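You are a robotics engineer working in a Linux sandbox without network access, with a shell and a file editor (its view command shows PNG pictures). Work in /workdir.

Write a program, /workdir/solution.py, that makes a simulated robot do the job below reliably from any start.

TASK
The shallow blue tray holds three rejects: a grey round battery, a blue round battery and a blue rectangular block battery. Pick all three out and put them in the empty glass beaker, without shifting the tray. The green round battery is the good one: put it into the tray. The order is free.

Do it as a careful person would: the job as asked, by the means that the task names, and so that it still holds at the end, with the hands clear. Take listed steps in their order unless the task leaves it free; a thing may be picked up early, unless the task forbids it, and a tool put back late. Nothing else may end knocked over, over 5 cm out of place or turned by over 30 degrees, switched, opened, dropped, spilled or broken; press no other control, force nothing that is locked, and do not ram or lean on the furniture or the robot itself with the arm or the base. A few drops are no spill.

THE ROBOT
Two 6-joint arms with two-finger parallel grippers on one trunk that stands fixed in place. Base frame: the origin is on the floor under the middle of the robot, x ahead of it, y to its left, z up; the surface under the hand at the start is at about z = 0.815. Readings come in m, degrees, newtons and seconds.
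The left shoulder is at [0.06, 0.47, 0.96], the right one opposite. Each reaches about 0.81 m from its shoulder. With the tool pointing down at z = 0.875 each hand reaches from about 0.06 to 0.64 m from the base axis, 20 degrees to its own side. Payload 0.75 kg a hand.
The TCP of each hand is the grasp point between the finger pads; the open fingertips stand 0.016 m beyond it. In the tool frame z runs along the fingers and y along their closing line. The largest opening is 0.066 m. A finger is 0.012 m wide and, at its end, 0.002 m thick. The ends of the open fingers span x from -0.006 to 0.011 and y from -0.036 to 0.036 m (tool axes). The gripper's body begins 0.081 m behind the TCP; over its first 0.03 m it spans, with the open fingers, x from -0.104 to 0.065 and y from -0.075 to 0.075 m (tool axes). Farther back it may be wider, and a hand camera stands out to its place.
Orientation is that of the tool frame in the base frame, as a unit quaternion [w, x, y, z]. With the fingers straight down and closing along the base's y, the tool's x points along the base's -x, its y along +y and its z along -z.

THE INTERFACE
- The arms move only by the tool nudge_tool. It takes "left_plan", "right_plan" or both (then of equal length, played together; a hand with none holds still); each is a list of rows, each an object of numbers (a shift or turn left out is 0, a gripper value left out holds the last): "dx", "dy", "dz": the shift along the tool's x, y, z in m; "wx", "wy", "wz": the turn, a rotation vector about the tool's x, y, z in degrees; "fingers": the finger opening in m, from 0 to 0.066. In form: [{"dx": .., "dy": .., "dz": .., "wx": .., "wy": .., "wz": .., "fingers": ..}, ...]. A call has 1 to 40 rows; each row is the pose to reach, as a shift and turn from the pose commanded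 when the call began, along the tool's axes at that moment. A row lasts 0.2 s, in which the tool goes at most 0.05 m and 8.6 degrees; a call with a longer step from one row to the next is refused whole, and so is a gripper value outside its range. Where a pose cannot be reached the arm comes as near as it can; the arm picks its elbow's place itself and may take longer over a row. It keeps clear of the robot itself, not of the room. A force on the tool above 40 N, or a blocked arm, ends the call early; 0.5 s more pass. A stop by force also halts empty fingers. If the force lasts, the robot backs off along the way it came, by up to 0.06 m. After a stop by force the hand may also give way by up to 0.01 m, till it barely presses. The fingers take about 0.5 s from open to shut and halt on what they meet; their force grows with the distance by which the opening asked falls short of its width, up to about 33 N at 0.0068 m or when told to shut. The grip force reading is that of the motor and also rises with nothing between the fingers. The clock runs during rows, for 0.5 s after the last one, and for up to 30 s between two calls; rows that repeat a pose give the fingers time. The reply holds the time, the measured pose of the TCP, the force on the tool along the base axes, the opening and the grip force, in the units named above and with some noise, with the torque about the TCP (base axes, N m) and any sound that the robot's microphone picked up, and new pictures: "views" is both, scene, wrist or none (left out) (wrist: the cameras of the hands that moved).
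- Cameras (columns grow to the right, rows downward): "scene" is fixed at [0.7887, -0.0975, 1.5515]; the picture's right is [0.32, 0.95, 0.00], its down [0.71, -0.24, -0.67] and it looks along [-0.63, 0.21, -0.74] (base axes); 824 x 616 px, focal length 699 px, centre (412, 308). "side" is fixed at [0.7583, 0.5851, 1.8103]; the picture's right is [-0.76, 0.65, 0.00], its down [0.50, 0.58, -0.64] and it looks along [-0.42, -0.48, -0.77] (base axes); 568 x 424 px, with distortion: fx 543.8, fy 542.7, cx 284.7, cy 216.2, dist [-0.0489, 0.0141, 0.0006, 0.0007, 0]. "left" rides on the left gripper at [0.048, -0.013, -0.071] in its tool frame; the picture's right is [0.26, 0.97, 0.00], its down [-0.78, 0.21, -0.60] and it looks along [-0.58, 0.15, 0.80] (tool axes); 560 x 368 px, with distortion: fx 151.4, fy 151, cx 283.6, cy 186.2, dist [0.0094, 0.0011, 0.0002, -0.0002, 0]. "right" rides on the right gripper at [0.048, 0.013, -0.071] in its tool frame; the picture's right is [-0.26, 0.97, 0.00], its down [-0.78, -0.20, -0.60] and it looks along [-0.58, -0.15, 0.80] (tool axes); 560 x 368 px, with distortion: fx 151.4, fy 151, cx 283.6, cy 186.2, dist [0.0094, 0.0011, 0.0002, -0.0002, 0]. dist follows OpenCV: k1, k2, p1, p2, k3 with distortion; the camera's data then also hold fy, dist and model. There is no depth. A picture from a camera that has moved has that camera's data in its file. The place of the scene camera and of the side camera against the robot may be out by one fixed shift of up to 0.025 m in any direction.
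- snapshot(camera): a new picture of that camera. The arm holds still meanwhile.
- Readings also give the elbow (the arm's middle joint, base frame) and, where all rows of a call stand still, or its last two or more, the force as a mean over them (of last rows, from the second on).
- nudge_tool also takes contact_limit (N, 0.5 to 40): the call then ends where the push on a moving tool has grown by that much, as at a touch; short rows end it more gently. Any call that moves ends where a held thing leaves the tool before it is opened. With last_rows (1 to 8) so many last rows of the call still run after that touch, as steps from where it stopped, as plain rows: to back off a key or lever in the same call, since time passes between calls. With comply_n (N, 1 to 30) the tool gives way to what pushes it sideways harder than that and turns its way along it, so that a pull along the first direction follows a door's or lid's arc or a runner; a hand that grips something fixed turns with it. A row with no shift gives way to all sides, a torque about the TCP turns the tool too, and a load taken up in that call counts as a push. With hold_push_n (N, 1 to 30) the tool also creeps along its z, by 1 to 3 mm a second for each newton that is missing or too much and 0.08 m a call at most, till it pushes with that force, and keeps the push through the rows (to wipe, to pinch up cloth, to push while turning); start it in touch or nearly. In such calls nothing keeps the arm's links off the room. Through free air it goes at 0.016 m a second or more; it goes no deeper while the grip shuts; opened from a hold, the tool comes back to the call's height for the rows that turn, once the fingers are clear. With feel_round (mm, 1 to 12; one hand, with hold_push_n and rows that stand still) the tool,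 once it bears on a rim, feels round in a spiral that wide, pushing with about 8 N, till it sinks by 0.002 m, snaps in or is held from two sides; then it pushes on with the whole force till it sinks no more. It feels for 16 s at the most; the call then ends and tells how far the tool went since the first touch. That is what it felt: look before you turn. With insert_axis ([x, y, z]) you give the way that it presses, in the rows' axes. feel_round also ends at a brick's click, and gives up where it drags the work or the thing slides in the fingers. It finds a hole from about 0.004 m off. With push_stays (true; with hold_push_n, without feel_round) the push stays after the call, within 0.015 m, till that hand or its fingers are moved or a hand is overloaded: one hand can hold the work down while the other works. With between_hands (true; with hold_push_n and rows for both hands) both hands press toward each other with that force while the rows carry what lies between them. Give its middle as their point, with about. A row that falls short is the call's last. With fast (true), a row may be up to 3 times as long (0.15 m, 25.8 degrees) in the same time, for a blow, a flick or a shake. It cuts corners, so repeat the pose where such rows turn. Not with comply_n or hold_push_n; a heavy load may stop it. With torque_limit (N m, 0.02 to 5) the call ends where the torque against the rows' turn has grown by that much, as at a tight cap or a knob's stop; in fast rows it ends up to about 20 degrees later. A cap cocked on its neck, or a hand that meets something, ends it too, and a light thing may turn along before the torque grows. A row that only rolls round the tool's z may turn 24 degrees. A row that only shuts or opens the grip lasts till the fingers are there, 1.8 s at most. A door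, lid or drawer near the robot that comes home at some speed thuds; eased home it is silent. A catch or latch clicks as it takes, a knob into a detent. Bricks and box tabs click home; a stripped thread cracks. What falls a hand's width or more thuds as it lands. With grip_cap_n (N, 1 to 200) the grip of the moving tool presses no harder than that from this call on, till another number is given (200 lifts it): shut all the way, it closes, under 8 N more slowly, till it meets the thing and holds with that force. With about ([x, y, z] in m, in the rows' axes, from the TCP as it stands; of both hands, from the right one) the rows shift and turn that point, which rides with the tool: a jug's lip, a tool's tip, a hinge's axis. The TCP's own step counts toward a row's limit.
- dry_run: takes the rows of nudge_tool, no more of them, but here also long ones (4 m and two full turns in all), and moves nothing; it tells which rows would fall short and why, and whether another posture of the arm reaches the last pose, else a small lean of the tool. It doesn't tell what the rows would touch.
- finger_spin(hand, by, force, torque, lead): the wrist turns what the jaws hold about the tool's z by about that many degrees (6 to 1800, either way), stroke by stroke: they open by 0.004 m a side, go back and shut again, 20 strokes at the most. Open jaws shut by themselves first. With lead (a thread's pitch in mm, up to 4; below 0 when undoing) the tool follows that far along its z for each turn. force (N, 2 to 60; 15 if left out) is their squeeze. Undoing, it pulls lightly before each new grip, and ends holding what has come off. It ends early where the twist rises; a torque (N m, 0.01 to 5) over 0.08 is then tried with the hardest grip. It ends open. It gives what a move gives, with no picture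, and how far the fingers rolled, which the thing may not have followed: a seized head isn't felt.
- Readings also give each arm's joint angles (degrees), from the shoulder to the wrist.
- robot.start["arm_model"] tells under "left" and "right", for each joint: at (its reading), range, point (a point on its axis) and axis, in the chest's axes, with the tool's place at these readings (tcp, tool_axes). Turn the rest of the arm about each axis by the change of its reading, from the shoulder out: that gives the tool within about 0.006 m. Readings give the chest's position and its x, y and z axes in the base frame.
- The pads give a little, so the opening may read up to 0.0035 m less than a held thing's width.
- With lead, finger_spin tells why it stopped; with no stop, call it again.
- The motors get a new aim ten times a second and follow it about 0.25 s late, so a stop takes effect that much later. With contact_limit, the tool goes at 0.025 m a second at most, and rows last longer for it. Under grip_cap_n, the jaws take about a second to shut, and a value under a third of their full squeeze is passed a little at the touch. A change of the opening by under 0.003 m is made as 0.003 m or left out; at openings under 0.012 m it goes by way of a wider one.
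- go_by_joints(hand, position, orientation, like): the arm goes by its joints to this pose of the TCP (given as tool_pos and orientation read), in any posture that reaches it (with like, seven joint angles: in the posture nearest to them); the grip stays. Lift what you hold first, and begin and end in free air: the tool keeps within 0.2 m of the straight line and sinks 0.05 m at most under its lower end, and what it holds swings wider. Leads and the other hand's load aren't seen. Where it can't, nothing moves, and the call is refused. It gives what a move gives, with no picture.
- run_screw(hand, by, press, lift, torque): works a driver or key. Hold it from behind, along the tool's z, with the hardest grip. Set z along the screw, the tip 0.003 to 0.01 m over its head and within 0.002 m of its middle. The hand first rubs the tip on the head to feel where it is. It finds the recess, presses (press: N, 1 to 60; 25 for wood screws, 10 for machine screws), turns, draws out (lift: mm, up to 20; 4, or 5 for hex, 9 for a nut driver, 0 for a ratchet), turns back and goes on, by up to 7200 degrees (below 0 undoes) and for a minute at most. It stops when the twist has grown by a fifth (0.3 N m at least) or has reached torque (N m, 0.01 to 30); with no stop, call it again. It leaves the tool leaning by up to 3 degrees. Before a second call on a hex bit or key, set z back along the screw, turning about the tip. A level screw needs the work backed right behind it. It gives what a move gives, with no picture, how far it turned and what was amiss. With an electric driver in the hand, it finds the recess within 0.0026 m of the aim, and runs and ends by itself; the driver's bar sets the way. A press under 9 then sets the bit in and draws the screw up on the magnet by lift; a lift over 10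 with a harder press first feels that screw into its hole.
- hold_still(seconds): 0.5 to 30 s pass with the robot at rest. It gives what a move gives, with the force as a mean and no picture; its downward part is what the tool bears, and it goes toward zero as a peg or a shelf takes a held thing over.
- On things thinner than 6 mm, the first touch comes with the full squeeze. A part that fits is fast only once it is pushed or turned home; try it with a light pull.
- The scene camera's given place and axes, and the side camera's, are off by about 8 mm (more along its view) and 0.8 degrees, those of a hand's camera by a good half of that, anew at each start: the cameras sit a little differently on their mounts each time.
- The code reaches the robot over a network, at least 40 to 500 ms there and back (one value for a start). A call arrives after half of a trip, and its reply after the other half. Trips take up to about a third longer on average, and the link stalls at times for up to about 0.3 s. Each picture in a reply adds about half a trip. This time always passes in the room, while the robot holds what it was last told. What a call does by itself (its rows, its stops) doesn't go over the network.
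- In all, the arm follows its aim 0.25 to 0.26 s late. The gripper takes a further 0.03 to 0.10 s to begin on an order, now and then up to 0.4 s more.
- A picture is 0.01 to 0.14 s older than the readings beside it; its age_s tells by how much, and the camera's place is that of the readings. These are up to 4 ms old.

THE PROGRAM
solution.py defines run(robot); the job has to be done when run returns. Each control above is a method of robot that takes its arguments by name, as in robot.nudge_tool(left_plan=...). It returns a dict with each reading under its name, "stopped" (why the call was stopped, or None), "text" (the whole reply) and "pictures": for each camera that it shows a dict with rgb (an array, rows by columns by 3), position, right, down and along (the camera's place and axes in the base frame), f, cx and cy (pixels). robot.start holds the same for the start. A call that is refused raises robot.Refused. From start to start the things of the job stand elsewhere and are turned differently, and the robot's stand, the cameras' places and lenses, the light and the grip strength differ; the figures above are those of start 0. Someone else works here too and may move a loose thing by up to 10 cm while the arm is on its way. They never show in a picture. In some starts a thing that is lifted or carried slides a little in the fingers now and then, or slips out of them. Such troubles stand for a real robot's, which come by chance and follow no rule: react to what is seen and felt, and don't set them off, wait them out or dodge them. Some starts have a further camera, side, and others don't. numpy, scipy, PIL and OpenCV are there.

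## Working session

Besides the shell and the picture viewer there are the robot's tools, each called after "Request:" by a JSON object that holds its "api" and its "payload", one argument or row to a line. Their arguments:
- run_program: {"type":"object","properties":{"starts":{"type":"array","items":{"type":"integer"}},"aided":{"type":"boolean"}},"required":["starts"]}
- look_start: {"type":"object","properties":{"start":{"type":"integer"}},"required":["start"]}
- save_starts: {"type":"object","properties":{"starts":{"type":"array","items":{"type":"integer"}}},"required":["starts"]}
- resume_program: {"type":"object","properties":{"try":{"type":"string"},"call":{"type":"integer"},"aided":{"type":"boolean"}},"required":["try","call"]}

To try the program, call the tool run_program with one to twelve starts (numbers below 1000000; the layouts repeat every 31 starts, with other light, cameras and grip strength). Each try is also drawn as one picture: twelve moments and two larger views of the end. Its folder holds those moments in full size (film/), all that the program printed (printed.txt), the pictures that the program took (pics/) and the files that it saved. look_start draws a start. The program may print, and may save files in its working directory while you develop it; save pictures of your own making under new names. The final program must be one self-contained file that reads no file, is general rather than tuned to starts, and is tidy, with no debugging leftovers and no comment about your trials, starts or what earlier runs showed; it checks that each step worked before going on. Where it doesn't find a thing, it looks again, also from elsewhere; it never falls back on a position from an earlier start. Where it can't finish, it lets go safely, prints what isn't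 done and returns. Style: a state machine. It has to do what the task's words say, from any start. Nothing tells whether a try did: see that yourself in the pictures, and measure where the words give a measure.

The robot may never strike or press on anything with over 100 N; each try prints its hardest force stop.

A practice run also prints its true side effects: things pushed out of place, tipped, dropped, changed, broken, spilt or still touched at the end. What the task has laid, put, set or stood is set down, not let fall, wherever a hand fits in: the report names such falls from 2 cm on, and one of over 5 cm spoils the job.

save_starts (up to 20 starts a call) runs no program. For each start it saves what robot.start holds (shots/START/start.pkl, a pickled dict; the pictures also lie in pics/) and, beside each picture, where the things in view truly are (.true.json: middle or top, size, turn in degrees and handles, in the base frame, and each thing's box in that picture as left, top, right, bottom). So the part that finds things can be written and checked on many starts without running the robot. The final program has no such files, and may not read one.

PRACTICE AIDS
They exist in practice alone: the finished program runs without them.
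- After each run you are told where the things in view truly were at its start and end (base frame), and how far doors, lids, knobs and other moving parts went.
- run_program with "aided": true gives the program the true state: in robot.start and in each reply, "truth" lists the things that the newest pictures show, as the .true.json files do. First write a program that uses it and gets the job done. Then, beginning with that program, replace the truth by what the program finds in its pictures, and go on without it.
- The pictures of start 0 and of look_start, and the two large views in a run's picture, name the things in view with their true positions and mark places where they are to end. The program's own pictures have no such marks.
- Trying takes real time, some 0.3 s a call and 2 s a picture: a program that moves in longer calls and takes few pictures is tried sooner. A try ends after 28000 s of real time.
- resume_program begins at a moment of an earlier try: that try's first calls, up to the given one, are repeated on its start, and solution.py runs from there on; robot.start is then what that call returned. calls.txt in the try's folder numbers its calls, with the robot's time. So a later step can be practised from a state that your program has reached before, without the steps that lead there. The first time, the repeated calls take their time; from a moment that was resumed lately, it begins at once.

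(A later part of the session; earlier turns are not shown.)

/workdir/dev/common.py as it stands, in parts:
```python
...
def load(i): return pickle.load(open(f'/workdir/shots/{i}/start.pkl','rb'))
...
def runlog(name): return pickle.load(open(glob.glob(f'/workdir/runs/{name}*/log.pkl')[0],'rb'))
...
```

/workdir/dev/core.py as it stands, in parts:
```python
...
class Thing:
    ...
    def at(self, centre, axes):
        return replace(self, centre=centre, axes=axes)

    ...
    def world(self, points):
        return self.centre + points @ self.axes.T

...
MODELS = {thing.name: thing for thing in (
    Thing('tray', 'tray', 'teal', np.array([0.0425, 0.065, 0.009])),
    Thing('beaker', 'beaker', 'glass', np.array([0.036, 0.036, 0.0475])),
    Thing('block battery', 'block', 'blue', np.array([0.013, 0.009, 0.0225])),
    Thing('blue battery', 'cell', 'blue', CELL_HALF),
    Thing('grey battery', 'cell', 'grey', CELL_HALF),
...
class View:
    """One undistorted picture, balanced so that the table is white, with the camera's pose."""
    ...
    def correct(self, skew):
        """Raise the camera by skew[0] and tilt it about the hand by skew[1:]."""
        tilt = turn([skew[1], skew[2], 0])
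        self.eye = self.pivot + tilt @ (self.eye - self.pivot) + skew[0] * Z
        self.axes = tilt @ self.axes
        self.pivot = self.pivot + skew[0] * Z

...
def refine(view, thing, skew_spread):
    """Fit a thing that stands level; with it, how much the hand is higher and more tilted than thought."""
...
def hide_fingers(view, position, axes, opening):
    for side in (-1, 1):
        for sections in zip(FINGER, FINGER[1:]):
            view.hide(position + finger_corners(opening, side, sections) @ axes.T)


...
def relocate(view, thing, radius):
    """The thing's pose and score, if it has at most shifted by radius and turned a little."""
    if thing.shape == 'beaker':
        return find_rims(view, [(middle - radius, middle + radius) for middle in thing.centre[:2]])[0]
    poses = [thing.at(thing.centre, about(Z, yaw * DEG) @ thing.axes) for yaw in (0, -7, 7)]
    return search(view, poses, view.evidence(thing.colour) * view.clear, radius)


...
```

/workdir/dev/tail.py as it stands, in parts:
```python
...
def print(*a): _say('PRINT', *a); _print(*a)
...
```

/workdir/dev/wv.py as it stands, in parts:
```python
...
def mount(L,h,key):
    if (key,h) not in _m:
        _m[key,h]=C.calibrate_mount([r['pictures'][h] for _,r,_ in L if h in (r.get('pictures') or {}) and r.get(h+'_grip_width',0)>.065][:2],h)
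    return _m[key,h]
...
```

Request:
{"api": "run_program", "payload": {
  "starts": [16],
  "aided": true
}}

```text
start 16: the program ran to its end; ended at 221 s after 96 calls; force stops 0; side effects: none; picture: runs/009_start16/film.png
truly, at the start (base frame, m): block battery middle [0.499, 0.137, 0.843], turned 0.0 degrees; lab beaker middle [0.287, 0.137, 0.862], turned 175.0 degrees; rechargeable battery middle [0.49, 0.066, 0.826], turned 0.0 degrees; rechargeable battery middle [0.49, 0.098, 0.826], turned 0.0 degrees; rechargeable battery middle [0.339, -0.1, 0.822], turned -75.0 degrees; battery tray top [0.49, 0.1, 0.818], turned -90.0 degrees; battery tray middle [0.49, 0.1, 0.824], turned -90.0 degrees; tester spring contact middle [0.571, 0.207, 0.841], slid to -0.0 (shut 0.0, open 0.004); cross screwdriver middle [0.55, -0.13, 0.83], turned -84.0 degrees; battery tester middle [0.62, 0.2, 0.829], turned -98.0 degrees; test key middle [0.642, 0.197, 0.844], slid to -0.0 (shut 0.0, open 0.002)
truly, at the end (base frame, m): block battery middle [0.291, 0.116, 0.843], turned -7.0 degrees; lab beaker middle [0.292, 0.135, 0.862], turned 174.0 degrees; rechargeable battery middle [0.487, 0.108, 0.826], turned -47.0 degrees; battery tray top [0.49, 0.1, 0.818], turned -90.0 degrees; spray bottle trigger middle [0.64, -0.423, 1.04], turned to -0.0 degrees (shut 0.0, open 20.0); music kit middle [0.359, -0.684, 0.827], turned -90.0 degrees; kitchen scale tare button middle [0.564, 0.515, 0.834], slid to -0.0 (shut 0.0, open 0.002); spray bottle middle [0.627, -0.389, 0.95], turned 110.0 degrees; plywood offcut middle [0.57, 0.46, 0.818], turned -40.0 degrees; tester spring contact middle [0.571, 0.207, 0.841], slid to -0.0 (shut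 0.0, open 0.004)
truly, parts that move: tester spring contact slides from 0 (shut) to 4 (open) mm: -0 at the start, -0 to -0 on the way, -0 at the end; test key slides from 0 (shut) to 2 (open) mm: -0 at the start, -0 to -0 on the way, -0 at the end; kitchen scale tare button slides from 0 (shut) to 2 (open) mm: -0 at the start, -0 to -0 on the way, -0 at the end; spray bottle trigger turns from 0 (shut) to 20 (open) degrees: -0 at the start, -0 to -0 on the way, -0 at the end; charger switch turns from -12 (shut) to 12 (open) degrees: -12 at the start, -12 to -12 on the way, -12 at the end; left spring contact slides from 0 (shut) to 4 (open) mm: -0 at the start, -0 to -0 on the way, -0 at the end; right spring contact slides from 0 (shut) to 4 (open) mm: -0 at the start, -0 to -0 on the way, -0 at the end
Done: the three rejects are in the beaker and the green battery is in the tray.
t 221 calls 97
```

```bash
cd /workdir; cut -c1-210 runs/009_start16/trace.txt | grep -v accept
```

```text
[2]   travel left [ 280.  423. 1085.] miss [-2.7  0.2  4.9] lag [ 0.15 -0.93 -0.16  0.18 -0.13  0.07] [1 0 1 1 0 1]
[3]   mount left [-3.2  1.4 -1.4] 1.0
[4]   travel left [ 280.  423. 1085.] miss [-1.9  0.8  2. ] lag [ 0.13  0.31 -0.3   0.06  0.18  0.14] [1 1 1 1 1 0]
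[6]   travel right [ 280. -423. 1085.] miss [-1.2 -1.5  3.6] lag [ 0.16 -1.15 -0.25 -0.1   0.15 -0.03] [0 0 1 0 0 0]
[7]   mount right [ 8.4  1.  -7.2] 0.98
[8]   travel right [ 280. -423. 1085.] miss [-1.7  0.3  1.9] lag [-0.08  0.32 -0.98  0.15  0.33 -0.16] [1 1 0 1 1 1]
[8] == PREPARE -> SURVEY right None t 15 w 0.0659  
[11]   travel left [476. 140. 991.] miss [ 1.7  0.3 -5.1] lag [-0.27 -0.15 -0.42 -0.1   0.24 -0.4 ] [0 1 1 0 0 1]
[11]   refine tray [487.8  97.5 824. ] -2.8 moved [3.3 3.8] skew [-4.   0.6 -1. ] share 1.0
[11]   refine block battery [499.9 135.4 841. ] -0.5 moved [0.1 1.9] skew [-0. -0. -0.] share 0.79
[11]   refine blue battery [485.5  95.  825.5] -2.8 moved [-0.3 -0.6] skew [ 0. -0.  0.] share 0.93
[11]   refine grey battery [484.2  63.6 825.5] -2.4 moved [0.4 0. ] skew [-0.  0.  0.] share 0.86
[13]   travel left [ 300.  107. 1037.] miss [ 1.7 -1.1 -8.3] lag [-0.21 -2.23 -0.09  0.25  0.03  0.17] [0 0 1 1 1 1]
[13]   refine beaker [282.1 139.2 862.5] -0.0 moved [0.8 0.4] skew [10.6  0.1  0. ] share 0.92
[13] == SURVEY -> CHOOSE left None t 31 w 0.0659  
[13] == CHOOSE -> APPROACH left block battery t 31 w 0.0659 cost 1.7 lean 0 roll 0 
[14]   travel left [504. 135. 920.] miss [-0.4  2.2 -1. ] lag [ 0.08 -0.26 -0.44 -0.07  0.11  0.05] [1 1 1 1 0 1]
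[14]   refine tray [487.9 102.  824. ] -2.5 moved [0.1 0.4] skew [-7.9  0.8 -0.9] share 1.0
[14]   refine block battery [499.5 138.9 841. ] -5.0 moved [-0.4 -1. ] skew [-0.  0. -0.] share 0.74
[14] == APPROACH -> GRASP left block battery t 37 w 0.0381  
[15]   creep miss [-1.7  0.7 -2.9] lean 2.5 lag [ 0.27 -0.52 -0.53 -0.43 -0.14  0.24] [1 1 1 0 0 1]
[15]   refine tray [487.7 101.5 824. ] -2.5 moved [-0.2 -0.5] skew [-0.3  0.1 -0. ] share 1.0
[15]   refine block battery [498.1 138.7 841. ] 0.5 moved [-1.1  0.3] skew [-0.  0. -0.] share 0.64
[16]   creep miss [ 0.1 -0.4 -0.9] lean 3.1 lag [ 0.17 -0.75 -0.27 -0.1  -0.25  0.23] [1 1 1 0 0 1]
[16]   refine tray [488.1 101.4 824. ] -2.5 moved [ 0.4 -0.1] skew [ 0.1  0.  -0. ] share 0.99
[16]   refine block battery [498.5 138.5 841. ] -1.7 moved [ 0.  -0.1] skew [-0.  0.  0.] share 0.71
[17]   creep miss [ 2.2 -1.1  4.8] lean 0.5 lag [ 0.12 -0.21 -0.32 -0.16  0.2   0.34] [1 1 1 0 0 1]
[18]   creep miss [-0.4 -0.6 -2.5] lean 1.1 lag [-0.15 -0.38 -0.47 -0.14  0.32  0.18] [0 1 1 0 1 1]
[19]   creep miss [-1.6  0.1 -0.6] lean 0.4 lag [ 0.21 -2.35 -0.38 -0.14 -0.08  0.28] [1 0 1 0 1 1]
[20]   creep miss [-1.3  0.2 -0.3] lean 0.1 lag [ 0.3  -2.37 -0.42 -0.2  -0.03  0.37] [1 0 1 0 0 1]
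[23]   lift lag [ 0.05 -3.23 -0.26  0.07 -0.15  0.22]
[23] == GRASP -> CARRY left block battery t 52 w 0.0166  [('battery', [0.49, 0.1, 0.824]), ('lab bea', [0.287, 0.137, 0.862])]
[24]   travel left [283. 138. 987.] miss [-0.2 -2.4  2.1] lag [ 0.04 -0.33 -0.08  0.    0.07  0.06] [0 1 1 1 0 1]
[24]   held ([-0.6, 0.0, 25.1], 'was', [1.7, -0.0, 19.0], 'turn', 0.9)
[24]   refine beaker [284.  138.4 862.5] -0.0 moved [ 0.7 -0.8] skew [6.2 0.  0.1] share 1.0
[24] == CARRY -> RELEASE left block battery t 57 w 0.0166 cost 0.5 lean 0 roll 0 
[25]   creep miss [ 1.1 -0.3 -0.1] lean 3.7 lag [ 0.19 -0.16 -0.31  0.02  0.44 -0.01] [1 1 1 1 1 0]
[25]   held ([0.3, 0.0, 23.2], 'was', [-0.6, 0.0, 25.1], 'turn', -1.9)
[25]   refine beaker [283.7 138.  862.5] -0.0 moved [0.2 0.1] skew [-0. -0.  0.] share 1.0
[26]   creep miss [ 0.5 -0.2  1. ] lean 5.9 lag [-0.06 -0.11 -0.17  0.13 -0.04  0.17] [0 1 1 1 0 1]
[27]   creep miss [-0.5  1.2 -1.7] lean 0.7 lag [-0.12 -0.3  -0.3   0.17 -0.13  0.09] [0 1 1 1 0 1]
[28]   creep miss [ 1.5 -0.9  6.3] lean 1.6 lag [-0.12 -2.26 -0.37  0.05  0.11 -0.06] [0 0 1 1 0 0]
[29]   creep miss [0.8 0.  1.7] lean 0.7 lag [-0.19  0.02 -0.47 -0.    0.6  -0.13] [0 1 1 1 1 0]
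[30]   creep miss [0.3 0.6 0.1] lean 0.4 lag [-0.28 -0.03 -0.38  0.    0.4  -0.2 ] [0 1 1 1 1 0]
[33]   lift lag [-0.02 -1.91 -0.5  -0.    0.12  0.13]
[33] == RELEASE -> VERIFY left block battery t 72 w 0.0237  [('battery', [0.49, 0.1, 0.824]), ('lab bea', [0.286, 0.139, 0.862])]
[35]   travel left [ 325.  113. 1030.] miss [-0.5 -0.6 -2.2] lag [ 0.25  0.05 -1.52 -0.11  0.72  0.24] [1 1 0 0 1 1]
[35]   refine beaker [281.9 143.6 862.5] 0.0 moved [0.6 0.6] skew [ 0.6  0.  -0. ] share 0.81
[35] == VERIFY -> CHOOSE left block battery t 76 w 0.0659  [('battery', [0.49, 0.1, 0.824]), ('lab bea', [0.286, 0.139, 0.862])]
[35] == CHOOSE -> APPROACH left blue battery t 76 w 0.0659 cost 2.0 lean 6 roll 0 
[36]   travel left [488.  99. 898.] miss [ 2.1  1.8 -2.8] lag [-0.08 -0.24 -0.39  0.05  0.35 -0.35] [1 1 1 1 0 0]
[36]   refine tray [490.1 101.7 824. ] -2.4 moved [-1.9  0.4] skew [-6.  -0.3 -0.2] share 1.0
[36]   refine blue battery [488.5  97.2 825.5] -3.3 moved [0.6 0. ] skew [ 0. -0. -0.] share 0.51
[36] == APPROACH -> GRASP left blue battery t 81 w 0.0274  
[37]   creep miss [0.8 2.2 0.8] lean 0.5 lag [-0.21  0.01 -0.69  0.17  0.37  0.22] [0 1 1 1 0 1]
[37]   refine tray [490.1 101.8 824. ] -2.4 moved [-0.  0.] skew [ 0.1  0.  -0. ] share 1.0
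[37]   refine blue battery [488.8  98.6 825.5] 0.1 moved [0.4 1.4] skew [-0. -0. -0.] share 0.53
[38]   creep miss [-2.2  1.1 -3.3] lean 1.8 lag [-0.14 -0.28 -0.76  0.13 -0.    0.23] [0 1 1 1 0 1]
[38]   refine tray [490.2 101.7 824. ] -2.2 moved [ 0.2 -0.1] skew [-0.1 -0.  -0.1] share 0.88
[38]   refine blue battery [490.2  98.4 825.5] -0.5 moved [ 1.2 -0. ] skew [-0.  0. -0.] share 0.59
[39]   creep miss [ 0.2 -1.6 -0.1] lean 0.8 lag [ 0.03 -0.57 -0.23  0.13 -0.2  -0.01] [1 1 1 1 0 1]
[40]   creep miss [-3.2  1.  -1.7] lean 1.5 lag [ 0.16 -0.93  0.15  0.15 -0.37  0.22] [1 1 1 1 1 1]
[41]   creep miss [-0.1  0.3 -1. ] lean 0.7 lag [ 0.19 -2.18  0.25  0.05 -0.31  0.27] [1 0 1 1 0 1]
[42]   creep miss [ 0.1  0.6 -0.8] lean 0.2 lag [ 0.14 -2.09 -0.07  0.06  0.    0.23] [1 0 1 1 0 1]
[43]   creep miss [ 0.1  0.5 -0.5] lean 0.0 lag [-0.19 -2.2   0.02  0.06 -0.11 -0.4 ] [0 0 1 1 0 0]
[46]   lift lag [-0.11 -3.09  0.24  0.12 -0.19 -0.23]
[46] == GRASP -> CARRY left blue battery t 98 w 0.0129  [('battery', [0.49, 0.1, 0.824]), ('lab bea', [0.286, 0.139, 0.862])]
[47]   travel left [285. 141. 965.] miss [-0.2 -0.2  4.5] lag [-0.2  -0.34  0.09  0.   -0.16 -0.05] [0 1 1 0 0 1]
[47]   held ([5.1, 0.0, 11.4], 'was', [3.7, -0.0, 11.4], 'turn', 8.1)
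[47]   refine beaker [282.8 140.  862.5] 0.0 moved [ 2.2 -1.1] skew [ 4.9 -0.   0.1] share 1.0
[47] == CARRY -> RELEASE left blue battery t 103 w 0.0129 cost 1.2 lean 0 roll 0 
[48]   creep miss [-0.5  0.5  1.4] lean 1.9 lag [-0.21  0.09 -0.24  0.14  0.07 -0.33] [0 1 1 1 0 0]
[48]   held ([5.2, 0.0, 11.4], 'was', [5.1, 0.0, 11.4], 'turn', 0.1)
[48]   refine beaker [283.3 140.2 862.5] 0.0 moved [-0.3 -0.5] skew [-1.2 -0.   0. ] share 1.0
[49]   creep miss [-0.9  1.  -1.3] lean 4.1 lag [ 0.16 -0.16 -0.18  0.09 -0.3   0.21] [1 1 1 1 0 1]
[50]   creep miss [-0.1  0.2 -0.8] lean 0.0 lag [ 0.14 -0.26 -0.2   0.09 -0.3   0.2 ] [1 1 1 1 0 1]
[52]   lift lag [-0.12 -2.05 -0.22  0.11 -0.19 -0.31]
[52] == RELEASE -> VERIFY left blue battery t 112 w 0.02  [('battery', [0.49, 0.1, 0.824]), ('lab bea', [0.286, 0.139, 0.862])]
[54]   travel left [ 329.  127. 1030.] miss [-1.7 -2.3 -3.8] lag [ 0.17 -0.12 -0.98 -0.04  0.32 -0.3 ] [1 1 0 0 1 0]
[54]   refine beaker [281.8 142.2 862.5] -0.0 moved [-0.2 -0.6] skew [3.1 0.  0. ] share 0.85
[54] == VERIFY -> CHOOSE left blue battery t 116 w 0.0659  [('battery', [0.49, 0.1, 0.824]), ('lab bea', [0.286, 0.139, 0.862])]
[54] == CHOOSE -> APPROACH left grey battery t 116 w 0.0659 cost 2.2 lean 12 roll 0 
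[55]   travel left [488.  68. 898.] miss [ 0.7  0.8 -1.1] lag [ 0.05  0.09 -0.81  0.1   0.33 -0.02] [1 1 1 1 0 0]
[55]   refine tray [491.9 102.4 824. ] -2.5 moved [ 1.7 -3.3] skew [-6.5 -0.4 -0.3] share 1.0
[55]   refine grey battery [489.2  66.4 825.5] -3.3 moved [-1.3  0. ] skew [-0. -0. -0.] share 0.53
[55] == APPROACH -> GRASP left grey battery t 120 w 0.027  
[56]   creep miss [-1.5  1.4 -7.3] lean 1.3 lag [ 0.09 -0.85 -0.36 -0.11 -0.27  0.2 ] [1 1 1 0 0 1]
[56]   refine tray [491.6 102.2 824. ] -2.4 moved [-0.4 -0.2] skew [-0.1 -0.   0. ] share 0.99
[56]   refine grey battery [489.4  66.7 825.5] -2.2 moved [ 0.4 -1.6] skew [-0.  0. -0.] share 0.6
[57]   creep miss [-0.5  0.3  0.2] lean 1.3 lag [ 0.13 -0.83 -0.34 -0.19 -0.46 -0.16] [1 1 1 0 0 0]
[57]   refine tray [491.6 102.2 824. ] -2.4 moved [ 0.1 -0.1] skew [-0.1  0.   0. ] share 0.93
[57]   refine grey battery [489.5  66.7 825.5] -3.2 moved [0.1 0.1] skew [-0. -0. -0.] share 0.66
[58]   creep miss [ 1.5 -1.9  4.5] lean 0.8 lag [ 0.13 -0.21 -0.75 -0.21  0.32 -0.12] [1 1 1 0 0 0]
[59]   creep miss [ 0.1 -0.5 -0.3] lean 0.8 lag [ 0.11 -0.09 -1.04 -0.09  0.72  0.2 ] [1 1 1 0 1 0]
[63]   lift lag [ 0.02 -2.83 -0.16 -0.03 -0.05  0.08]
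[63] == GRASP -> CARRY left grey battery t 134 w 0.0129  [('battery', [0.49, 0.1, 0.824]), ('lab bea', [0.286, 0.139, 0.862])]
[64]   travel left [285. 140. 970.] miss [-0.3 -3.7  4.2] lag [ 0.07 -0.03 -0.3   0.02  0.12  0.09] [0 1 1 0 0 1]
[64]   held ([15.8, 0.0, 11.0], 'was', [3.9, 0.0, 12.9], 'turn', -1.7)
[64]   refine beaker [283.3 140.  862.5] 0.0 moved [ 1.4 -0.9] skew [4.6 0.  0.1] share 1.0
[64] == CARRY -> RELEASE left grey battery t 140 w 0.0129 cost 1.2 lean 0 roll 0 
[65]   creep miss [-0.9  1.7 -1.9] lean 1.6 lag [ 0.14 -0.17 -0.5  -0.05 -0.05  0.17] [1 1 1 1 0 1]
[65]   held ([13.8, 0.0, 13.4], 'was', [15.8, 0.0, 11.0], 'turn', -11.2)
[65]   refine beaker [283.5 140.6 862.5] -0.0 moved [ 0.7 -0.2] skew [-2.6 -0.   0. ] share 0.9
[66]   creep miss [0.4 0.1 0.1] lean 3.0 lag [ 0.04 -0.24 -0.38 -0.09 -0.16  0.17] [0 1 1 1 0 1]
[67]   creep miss [ 0.7  0.  -0.7] lean 0.4 lag [-0.04 -0.34 -0.36 -0.08 -0.06  0.12] [0 1 1 1 0 0]
[69]   lift lag [-0.05 -2.38 -0.35 -0.02 -0.2   0.1 ]
[69] == RELEASE -> VERIFY left grey battery t 149 w 0.02  [('battery', [0.49, 0.1, 0.824]), ('lab bea', [0.292, 0.135, 0.862])]
[71]   travel left [ 330.  127. 1030.] miss [-0.7 -0.6  0.4] lag [ 0.37  0.12 -1.63 -0.23  0.76 -0.01] [1 1 0 0 1 0]
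[71]   refine beaker [288.3 136.5 862.5] 0.0 moved [-0.2 -0.3] skew [5. 0. 0.] share 0.95
[71] == VERIFY -> CHOOSE left grey battery t 153 w 0.0659  [('battery', [0.49, 0.1, 0.824]), ('lab bea', [0.292, 0.135, 0.862])]
[71] == CHOOSE -> SURVEY left grey battery t 153 w 0.0659 cost 1.2 lean 0 roll 0 
[72]   travel left [ 280.  423. 1085.] miss [-2.8  1.   4.7] lag [-0.02 -1.16  0.03  0.32 -0.04  0.17] [1 0 1 1 1 1]
[75]   travel right [372. -81. 992.] miss [ 2.2 -1.6 -4.3] lag [ 0.24 -0.37  0.1   0.12 -0.27  0.1 ] [1 1 1 1 0 0]
[75]   refine green battery [342.4 -94.6 822. ] 107.8 moved [-0.   1.7] skew [-0.1 -0.  -0. ] share 0.77
[75] == SURVEY -> CHOOSE right grey battery t 163 w 0.0659  
[76]   travel right [ 280. -423. 1085.] miss [-1.1  0.7 -1.8] lag [-0.05 -1.4  -0.05 -0.11  0.04  0.12] [0 0 1 0 1 0]
[76] == CHOOSE -> APPROACH left green battery t 168 w 0.0659 cost 1.2 lean 18 roll 0 
[77]   travel left [342. -95. 893.] miss [ 0.  -0.7 -6.1] lag [-0.09 -1.37  1.89 -0.3  -1.33  0.36] [0 1 1 0 0 1]
[77]   refine green battery [339.5 -92.8 822. ] 103.6 moved [-0.9  1.8] skew [-0.7  0.   0. ] share 0.78
[77] == APPROACH -> GRASP left green battery t 175 w 0.0274  
[78]   creep miss [-1.5  2.3 -2.3] lean 0.4 lag [ 0.09 -0.3  -0.64 -0.49  0.28  0.58] [1 1 1 0 0 1]
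[78]   refine green battery [ 342.4 -103.8  822. ] -76.6 moved [-1.2  1.8] skew [-0.1  0.   0. ] share 0.69
[79]   creep miss [-0.9 -0.  -1.4] lean 0.5 lag [ 0.14 -0.45 -0.57 -0.48  0.19  0.44] [1 1 1 0 0 1]
[79]   refine green battery [ 343.8 -104.2  822. ] -77.8 moved [-0.6  1.5] skew [-0.  0. -0.] share 0.46
[80]   creep miss [-2.4  0.2  5.7] lean 0.2 lag [ 0.29  0.13 -0.57 -0.43 -0.56  0.49] [1 1 1 0 0 1]
[81]   creep miss [-0.1 -1.8  9. ] lean 0.8 lag [ 0.33  0.89 -0.46 -0.32 -0.78  0.9 ] [1 1 1 0 0 1]
[82]   creep miss [ 1.6 -3.3  9.8] lean 0.5 lag [ 0.27  1.55 -0.13 -0.04 -0.65  0.62] [1 1 1 0 0 1]
[83]   creep miss [ 1.4 -3.2  9.8] lean 0.4 lag [ 0.29  2.21  0.24 -0.07  0.02  0.39] [1 1 1 0 1 1]
[84]   creep miss [ 1.5 -3.4  9.6] lean 0.2 lag [ 0.3   3.15 -0.03  0.03  0.73  0.45] [1 1 1 0 1 1]
[86]   lift lag [-0.08 -0.76 -1.16 -0.34  0.83  0.07]
[86] == GRASP -> CARRY left green battery t 192 w 0.0129  [('battery', [0.49, 0.1, 0.824]), ('lab bea', [0.292, 0.135, 0.862])]
[87]   travel left [494. 100. 908.] miss [ -1.7   3.7 -35.3] lag [ 0.18 -0.37 -0.17 -0.16 -0.16  0.16] [1 1 1 0 0 1]
[87]   held ([10.3, 0.0, 18.3], 'was', [10.2, -0.0, 18.2], 'turn', -1.9)
[87]   refine tray [491.8 101.9 824. ] -1.9 moved [ 0.2 -0.3] skew [-6.7 -0.1  0.6] share 0.92
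[87] == CARRY -> RELEASE left green battery t 198 w 0.0129 cost 0.0 lean 20 roll 0 
[88]   creep miss [ -1.    2.8 -12.7] lean 3.0 lag [-0.17 -2.06 -0.08  0.04 -0.36 -0.02] [0 0 1 1 0 0]
[88]   held ([10.6, 0.0, 18.4], 'was', [10.3, 0.0, 18.3], 'turn', -1.4)
[88]   refine tray [491.9 102.1 824. ] -1.8 moved [0.1 0.2] skew [-0. -0.  0.] share 0.9
[89]   creep miss [-1.3 -0.1 -3.5] lean 0.2 lag [-0.04 -0.63 -0.26 -0.3  -0.17  0.23] [0 1 1 0 0 0]
[93]   lift lag [-0.06 -2.74 -0.34 -0.23 -0.12  0.26]
[93] == RELEASE -> VERIFY left green battery t 206 w 0.02  [('battery', [0.49, 0.1, 0.824]), ('lab bea', [0.292, 0.135, 0.862])]
[95]   travel left [492. 153. 991.] miss [-0.2 -0.4  3. ] lag [ 0.22 -1.71 -0.53 -0.32  0.17 -0.02] [1 0 1 0 0 1]
[95]   refine tray [488.   97.3 827.5] -3.2 moved [ 0.5 -1.3] skew [-0.8 -0.3  0.3] share 1.0
[95]   refine green battery [477.7 113.9 825.5] 130.1 moved [-0.3  0.6] skew [-0. -0. -0.] share 0.81
[95] == VERIFY -> CHOOSE left green battery t 216 w 0.0659  [('battery', [0.49, 0.1, 0.824]), ('lab bea', [0.292, 0.135, 0.862])]
[95] == CHOOSE -> FINISH left green battery t 216 w 0.0659 cost 0.0 lean 20 roll 0 
[96]   travel left [ 280.  423. 1085.] miss [-0.7 -0.7  5.4] lag [ 0.67 -1.01 -0.01 -0.25  0.16  0.87] [1 0 1 1 1 1]
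[96] == FINISH -> DONE left green battery t 221 w 0.0659  
[96] PRINT Done: the three rejects are in the beaker and the green battery is in the tray.
```

View /workdir/runs/009_start16/film.png

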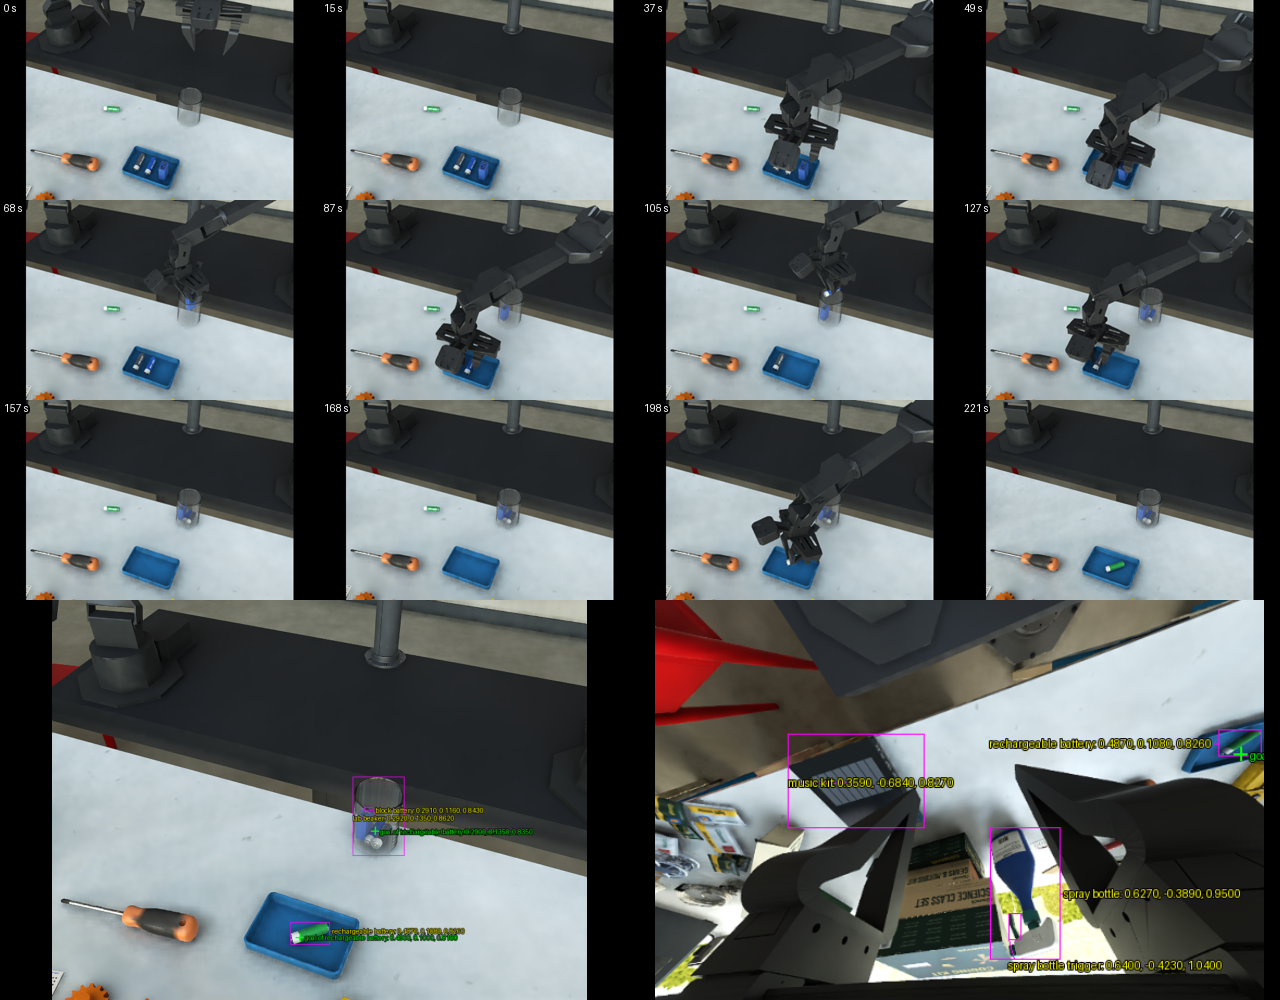

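```bash
cd /workdir/dev; python looks.py 009 47 48 64 65 78 87; python - <<'E'
from common import *
log=runlog('009')
for i in list(range(64,70))+list(range(78,90)):
    n,r,k=log[i]
    if 'left_tool_pos' in r: print(i,r['left_tool_pos'],r['left_grip_width'],r['left_wrist_force'])
E
grep armskew ../runs/009_start16/trace.txt | grep -E "tray|beaker|green" | cut -c1-90
```

```text
64 [0.2845, 0.136, 0.9742] 0.0129 [0.8, -1.8, 5.5]
65 [0.2947, 0.1311, 0.9358] 0.0129 [-6.0, 5.8, 1.6]
66 [0.2951, 0.1308, 0.9093] 0.0129 [-4.6, 6.4, 2.4]
67 [0.2953, 0.1308, 0.905] 0.0129 [-4.2, 4.9, 2.5]
68 [0.2952, 0.1309, 0.904] 0.02 [-8.5, 11.4, -2.4]
69 [0.2952, 0.1307, 0.9083] 0.02 [-0.4, -1.0, -8.3]
78 [0.3401, -0.0996, 0.8527] 0.0274 [5.4, -9.2, 5.2]
79 [0.3415, -0.1039, 0.8377] 0.0274 [3.2, -6.9, 4.6]
80 [0.3414, -0.1042, 0.8369] 0.027 [-15.8, 27.3, 5.9]
81 [0.3437, -0.106, 0.8371] 0.027 [-8.2, 14.8, 14.0]
82 [0.3454, -0.1074, 0.8369] 0.0266 [-16.5, 27.3, 18.1]
83 [0.3452, -0.1074, 0.837] 0.0266 [-16.4, 24.9, 18.7]
84 [0.3453, -0.1075, 0.8368] 0.0266 [8.8, -19.2, 30.5]
85 [0.3513, -0.1057, 0.8367] 0.0129 [4.3, -5.5, 25.7]
86 [0.3487, -0.1024, 0.837] 0.0129 [17.8, -28.7, 3.7]
87 [0.4924, 0.1034, 0.8672] 0.0129 [3.4, -3.6, 5.2]
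88 [0.4939, 0.1016, 0.8676] 0.0129 [2.4, -1.7, -2.6]
89 [0.4941, 0.0986, 0.85] 0.0129 [-2.9, 2.2, 3.7]
[11]   accept tray 0.7 True armskew [-4.   0.6 -1. ]
[13]   accept beaker 0.77 True armskew [ 6.7  0.7 -1. ]
[14]   accept tray 0.61 True armskew [-1.2  1.5 -1.9]
[15]   accept tray 1.0 True armskew [-1.6  1.6 -1.9]
[16]   accept tray 1.0 True armskew [-1.5  1.6 -2. ]
[24]   accept beaker 0.7 True armskew [ 4.7  1.6 -1.9]
[25]   accept beaker 0.58 True armskew [ 4.7  1.6 -1.9]
[35]   accept beaker 0.73 True armskew [ 5.3  1.6 -1.9]
[36]   accept tray 0.57 True armskew [-0.7  1.3 -2.1]
[37]   accept tray 1.0 True armskew [-0.6  1.3 -2.1]
[38]   accept tray 1.0 True armskew [-0.7  1.3 -2.2]
[47]   accept beaker 0.62 True armskew [ 4.3  1.3 -2.1]
[48]   accept beaker 0.56 True armskew [ 3.1  1.3 -2.1]
[54]   accept beaker 0.74 True armskew [ 6.2  1.3 -2.1]
[55]   accept tray 0.69 True armskew [-0.3  0.9 -2.3]
[56]   accept tray 1.0 True armskew [-0.4  0.9 -2.3]
[57]   accept tray 1.0 True armskew [-0.4  0.9 -2.3]
[64]   accept beaker 0.38 True armskew [ 4.2  0.9 -2.2]
[65]   accept beaker 0.58 True armskew [ 1.6  0.9 -2.2]
[71]   accept beaker 0.75 True armskew [ 6.6  0.9 -2.1]
[75]   accept green battery 0.89 True armskew [-0.1 -0.  -0. ]
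[77]   accept green battery 0.94 True armskew [ 5.9  0.9 -2.1]
[78]   accept green battery 0.97 True armskew [ 5.8  0.9 -2.1]
[79]   accept green battery 0.95 True armskew [ 5.7  0.9 -2.1]
[87]   accept tray 0.46 True armskew [-0.9  0.9 -1.6]
[88]   accept tray 1.0 True armskew [-0.9  0.8 -1.5]
[95]   accept tray 0.78 True armskew [-1.8  0.5 -1.2]
[95]   accept green battery 0.91 True armskew [-1.8  0.5 -1.2]
```

View /workdir/out/a.jpg

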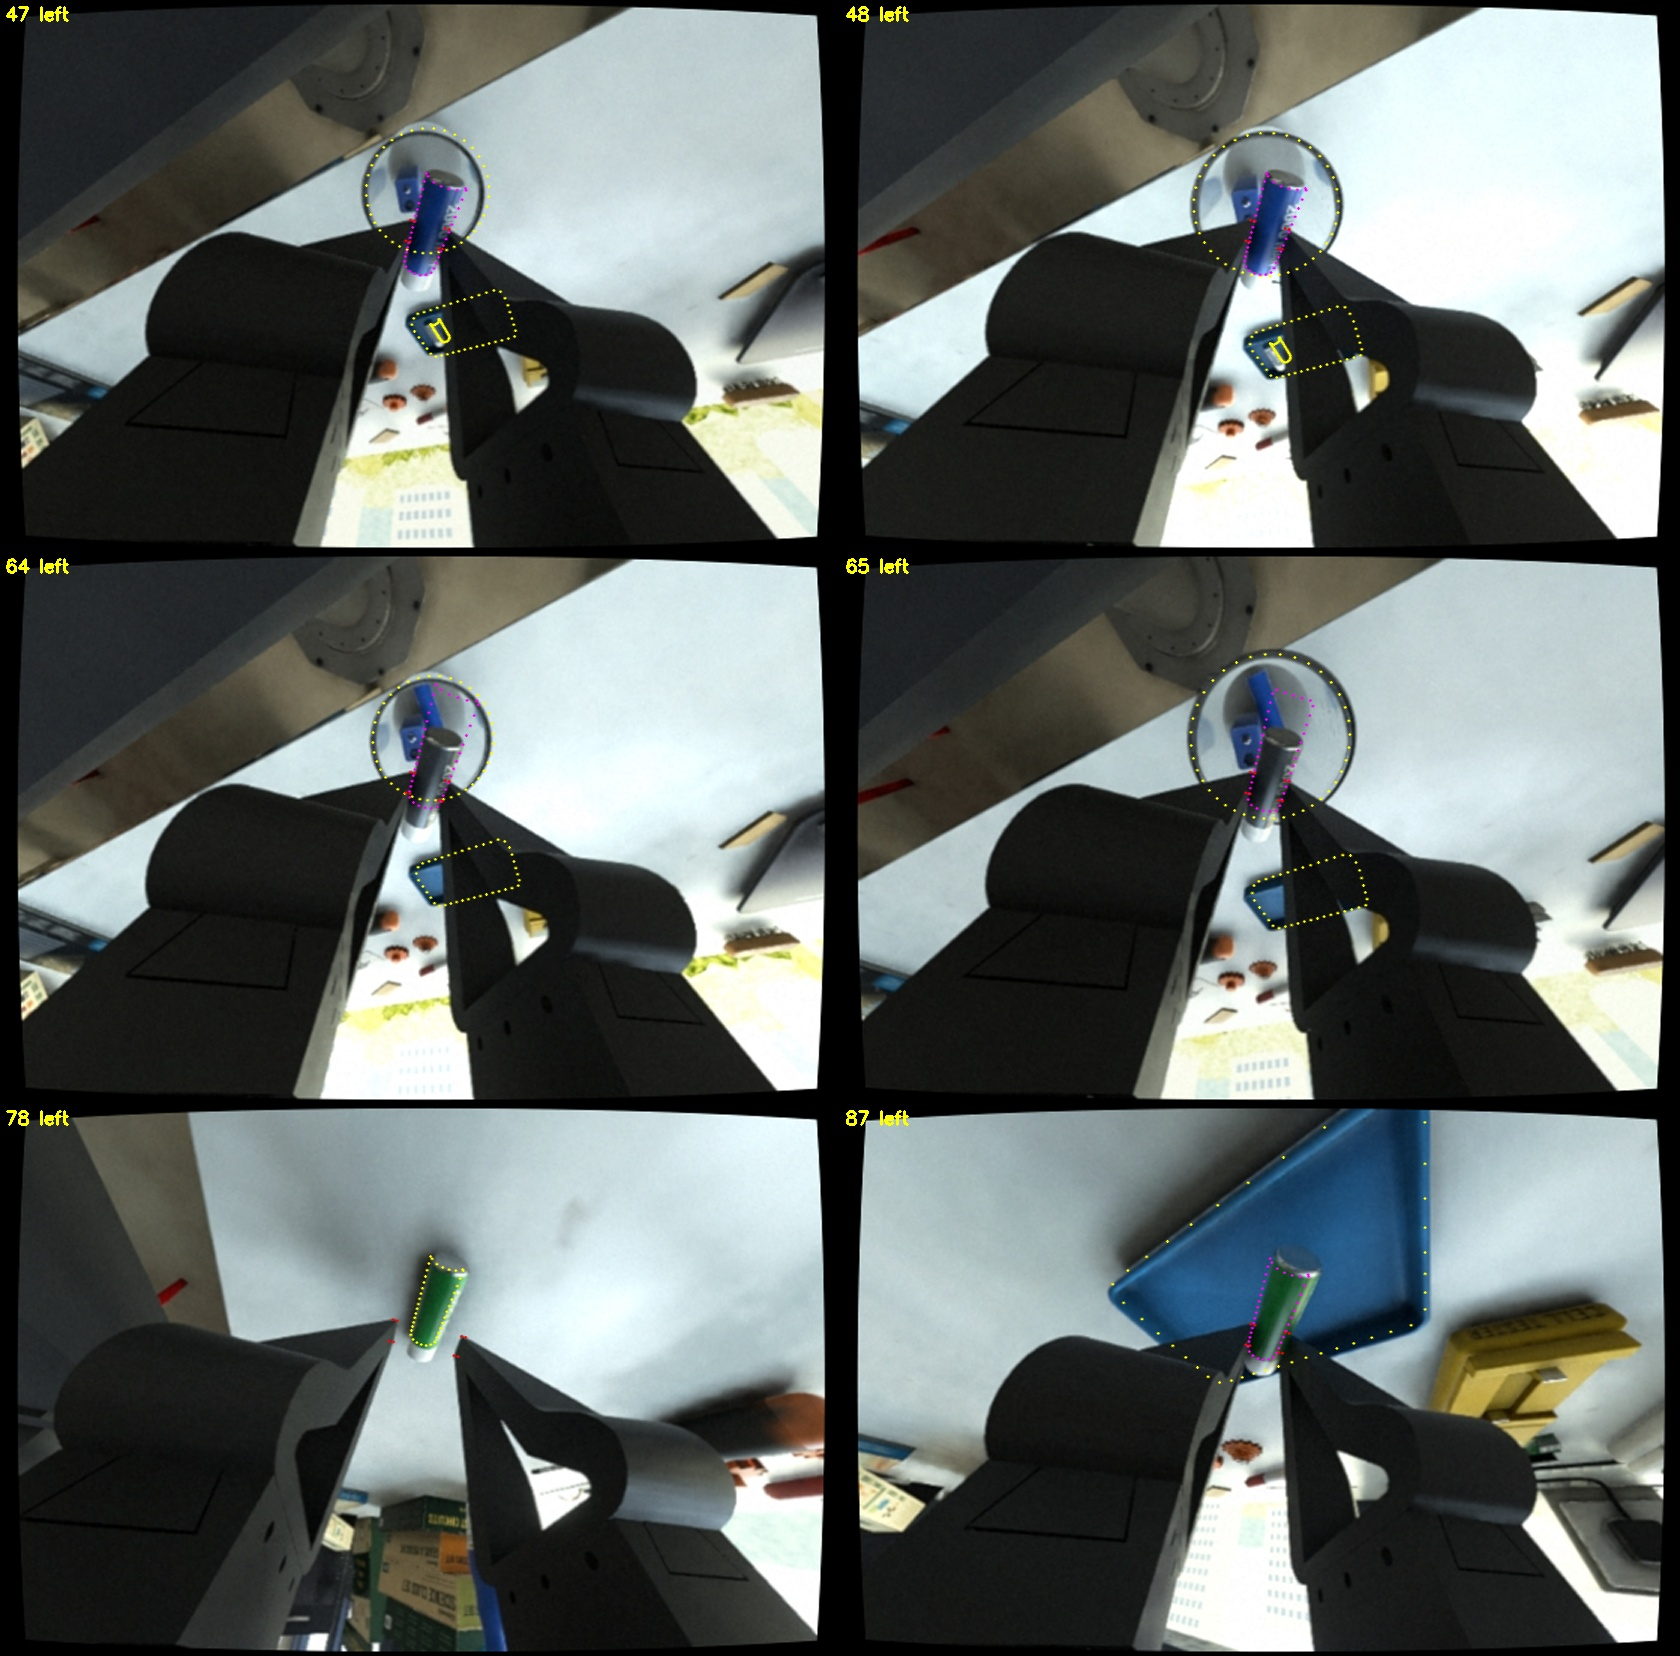

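```bash
cd /workdir/dev; cat > t_h.py <<'E'
from common import *; import core as C
np.set_printoptions(suppress=True,precision=1,linewidth=200)
run='009'; log=runlog(run); LL=pickle.load(open(glob.glob(f'/workdir/runs/{run}*/looks.pkl')[0],'rb'))
def tr(r):
    t=r['truth']; t=t.get('things',t) if isinstance(t,dict) else t
    return [x for x in t if 'centre' in x]
for L in LL:
    idx,hand,mount,skew,(pos,ax),opening,world,held=L
    p=log[idx][1]['pictures'][hand]
    v=C.View(p,pos+ax@mount[0],ax@mount[1],pos); C.hide_fingers(v,pos,ax,opening)
    if idx in (77,78,79):
        t=C.MODELS['green battery'].at(*world['green battery'])
        t,_=C.relocate(v,t,0.02)
        for k in range(3):
            t,sk,sh=C.refine(v,t,np.array([0.008,0,0])); v.correct(sk); skew=skew+sk
            print(idx,k,t.centre*1000,skew[0]*1000,round(sh,2))
    if idx in (15,38,57):
        tray,sk,_=C.refine(v,C.MODELS['tray'].at(*world['tray']),np.array([0.001,0.003,0.003])); v.correct(sk)
        n={15:'block battery',38:'blue battery',57:'grey battery'}[idx]
        t,sk,sh=C.refine(v,C.MODELS[n].at(*world[n]),np.array([0.008,0,0])); print(idx,n,sk[0]*1000,sh)
    if held:
        T=tr(log[idx][1]); b=[x for x in T if 'beaker' in x['name']]
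        bat=min([x for x in T if x['name'].endswith('battery')],key=lambda x:np.linalg.norm(np.array(x['centre'])-pos))
        if b and held[0]!='green battery':
            bk=C.MODELS['beaker'].at(*world['beaker']); bk,_=C.relocate(v,bk,0.02); bk,sk,_=C.refine(v,bk,np.array([0.008,0,0]))
            off=np.array(b[0]['centre'])+[0,0,0.0005]-bk.centre
            print(idx,held[0],'true in tool',(np.array(bat['centre'])-off-pos-sk[0]*C.Z)@ax*1000,'est',held[1]*1000, {k:v for k,v in bat.items() if k not in('name','box','centre')})
E
python t_h.py
```

```text
15 block battery -1.641687141868845 0.7604166666666666
24 block battery true in tool [ 3.6 -0.7 24.7] est [-0.6  0.  25.1] {'size': [0.026, 0.018, 0.048], 'yaw': -38.0, 'tilt': 4, 'foot_top_z': [0.946, 0.997]}
25 block battery true in tool [ 3.5 -1.4 23.9] est [ 0.3  0.  23.2] {'size': [0.026, 0.018, 0.048], 'yaw': -38.0, 'tilt': 0, 'foot_top_z': [0.92, 0.968]}
38 blue battery 0.19683613553135496 0.5520833333333334
47 blue battery true in tool [ 5.  -1.3 18. ] est [ 5.1  0.  11.4] {'size': [0.05, 0.014, 0.014], 'yaw': -38.0, 'tilt': 13, 'foot_top_z': [0.947, 0.968]}
48 blue battery true in tool [ 5.8 -0.9 15.8] est [ 5.2  0.  11.4] {'size': [0.05, 0.014, 0.014], 'yaw': -38.0, 'tilt': 15, 'foot_top_z': [0.916, 0.939]}
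57 grey battery -2.9693429489861463 0.6979166666666666
64 grey battery true in tool [ 3.8 -0.5 18.6] est [15.8  0.  11. ] {'size': [0.05, 0.014, 0.014], 'yaw': -38.0, 'tilt': 17, 'foot_top_z': [0.947, 0.973]}
65 grey battery true in tool [ 3.6 -0.4 15.3] est [13.8  0.  13.4] {'size': [0.05, 0.014, 0.014], 'yaw': -37.0, 'tilt': 19, 'foot_top_z': [0.908, 0.936]}
77 0 [338.8 -91.3 822. ] 2.515374902139991 0.8
77 1 [338.7 -91.1 822. ] 2.233017328914834 0.81
77 2 [338.7 -91.1 822. ] 2.2281465073345217 0.81
78 0 [ 341.3 -100.7  822. ] 2.153972105324891 0.74
78 1 [ 341.2 -100.6  822. ] 1.969279371527803 0.73
78 2 [ 341.2 -100.6  822. ] 1.967869973276104 0.73
79 0 [ 341.8 -100.2  822. ] 0.20961133385738723 0.6
79 1 [ 341.8 -100.   822. ] 0.0026690683726767264 0.64
79 2 [ 341.8 -100.   822. ] -0.0043039198703550335 0.64
```

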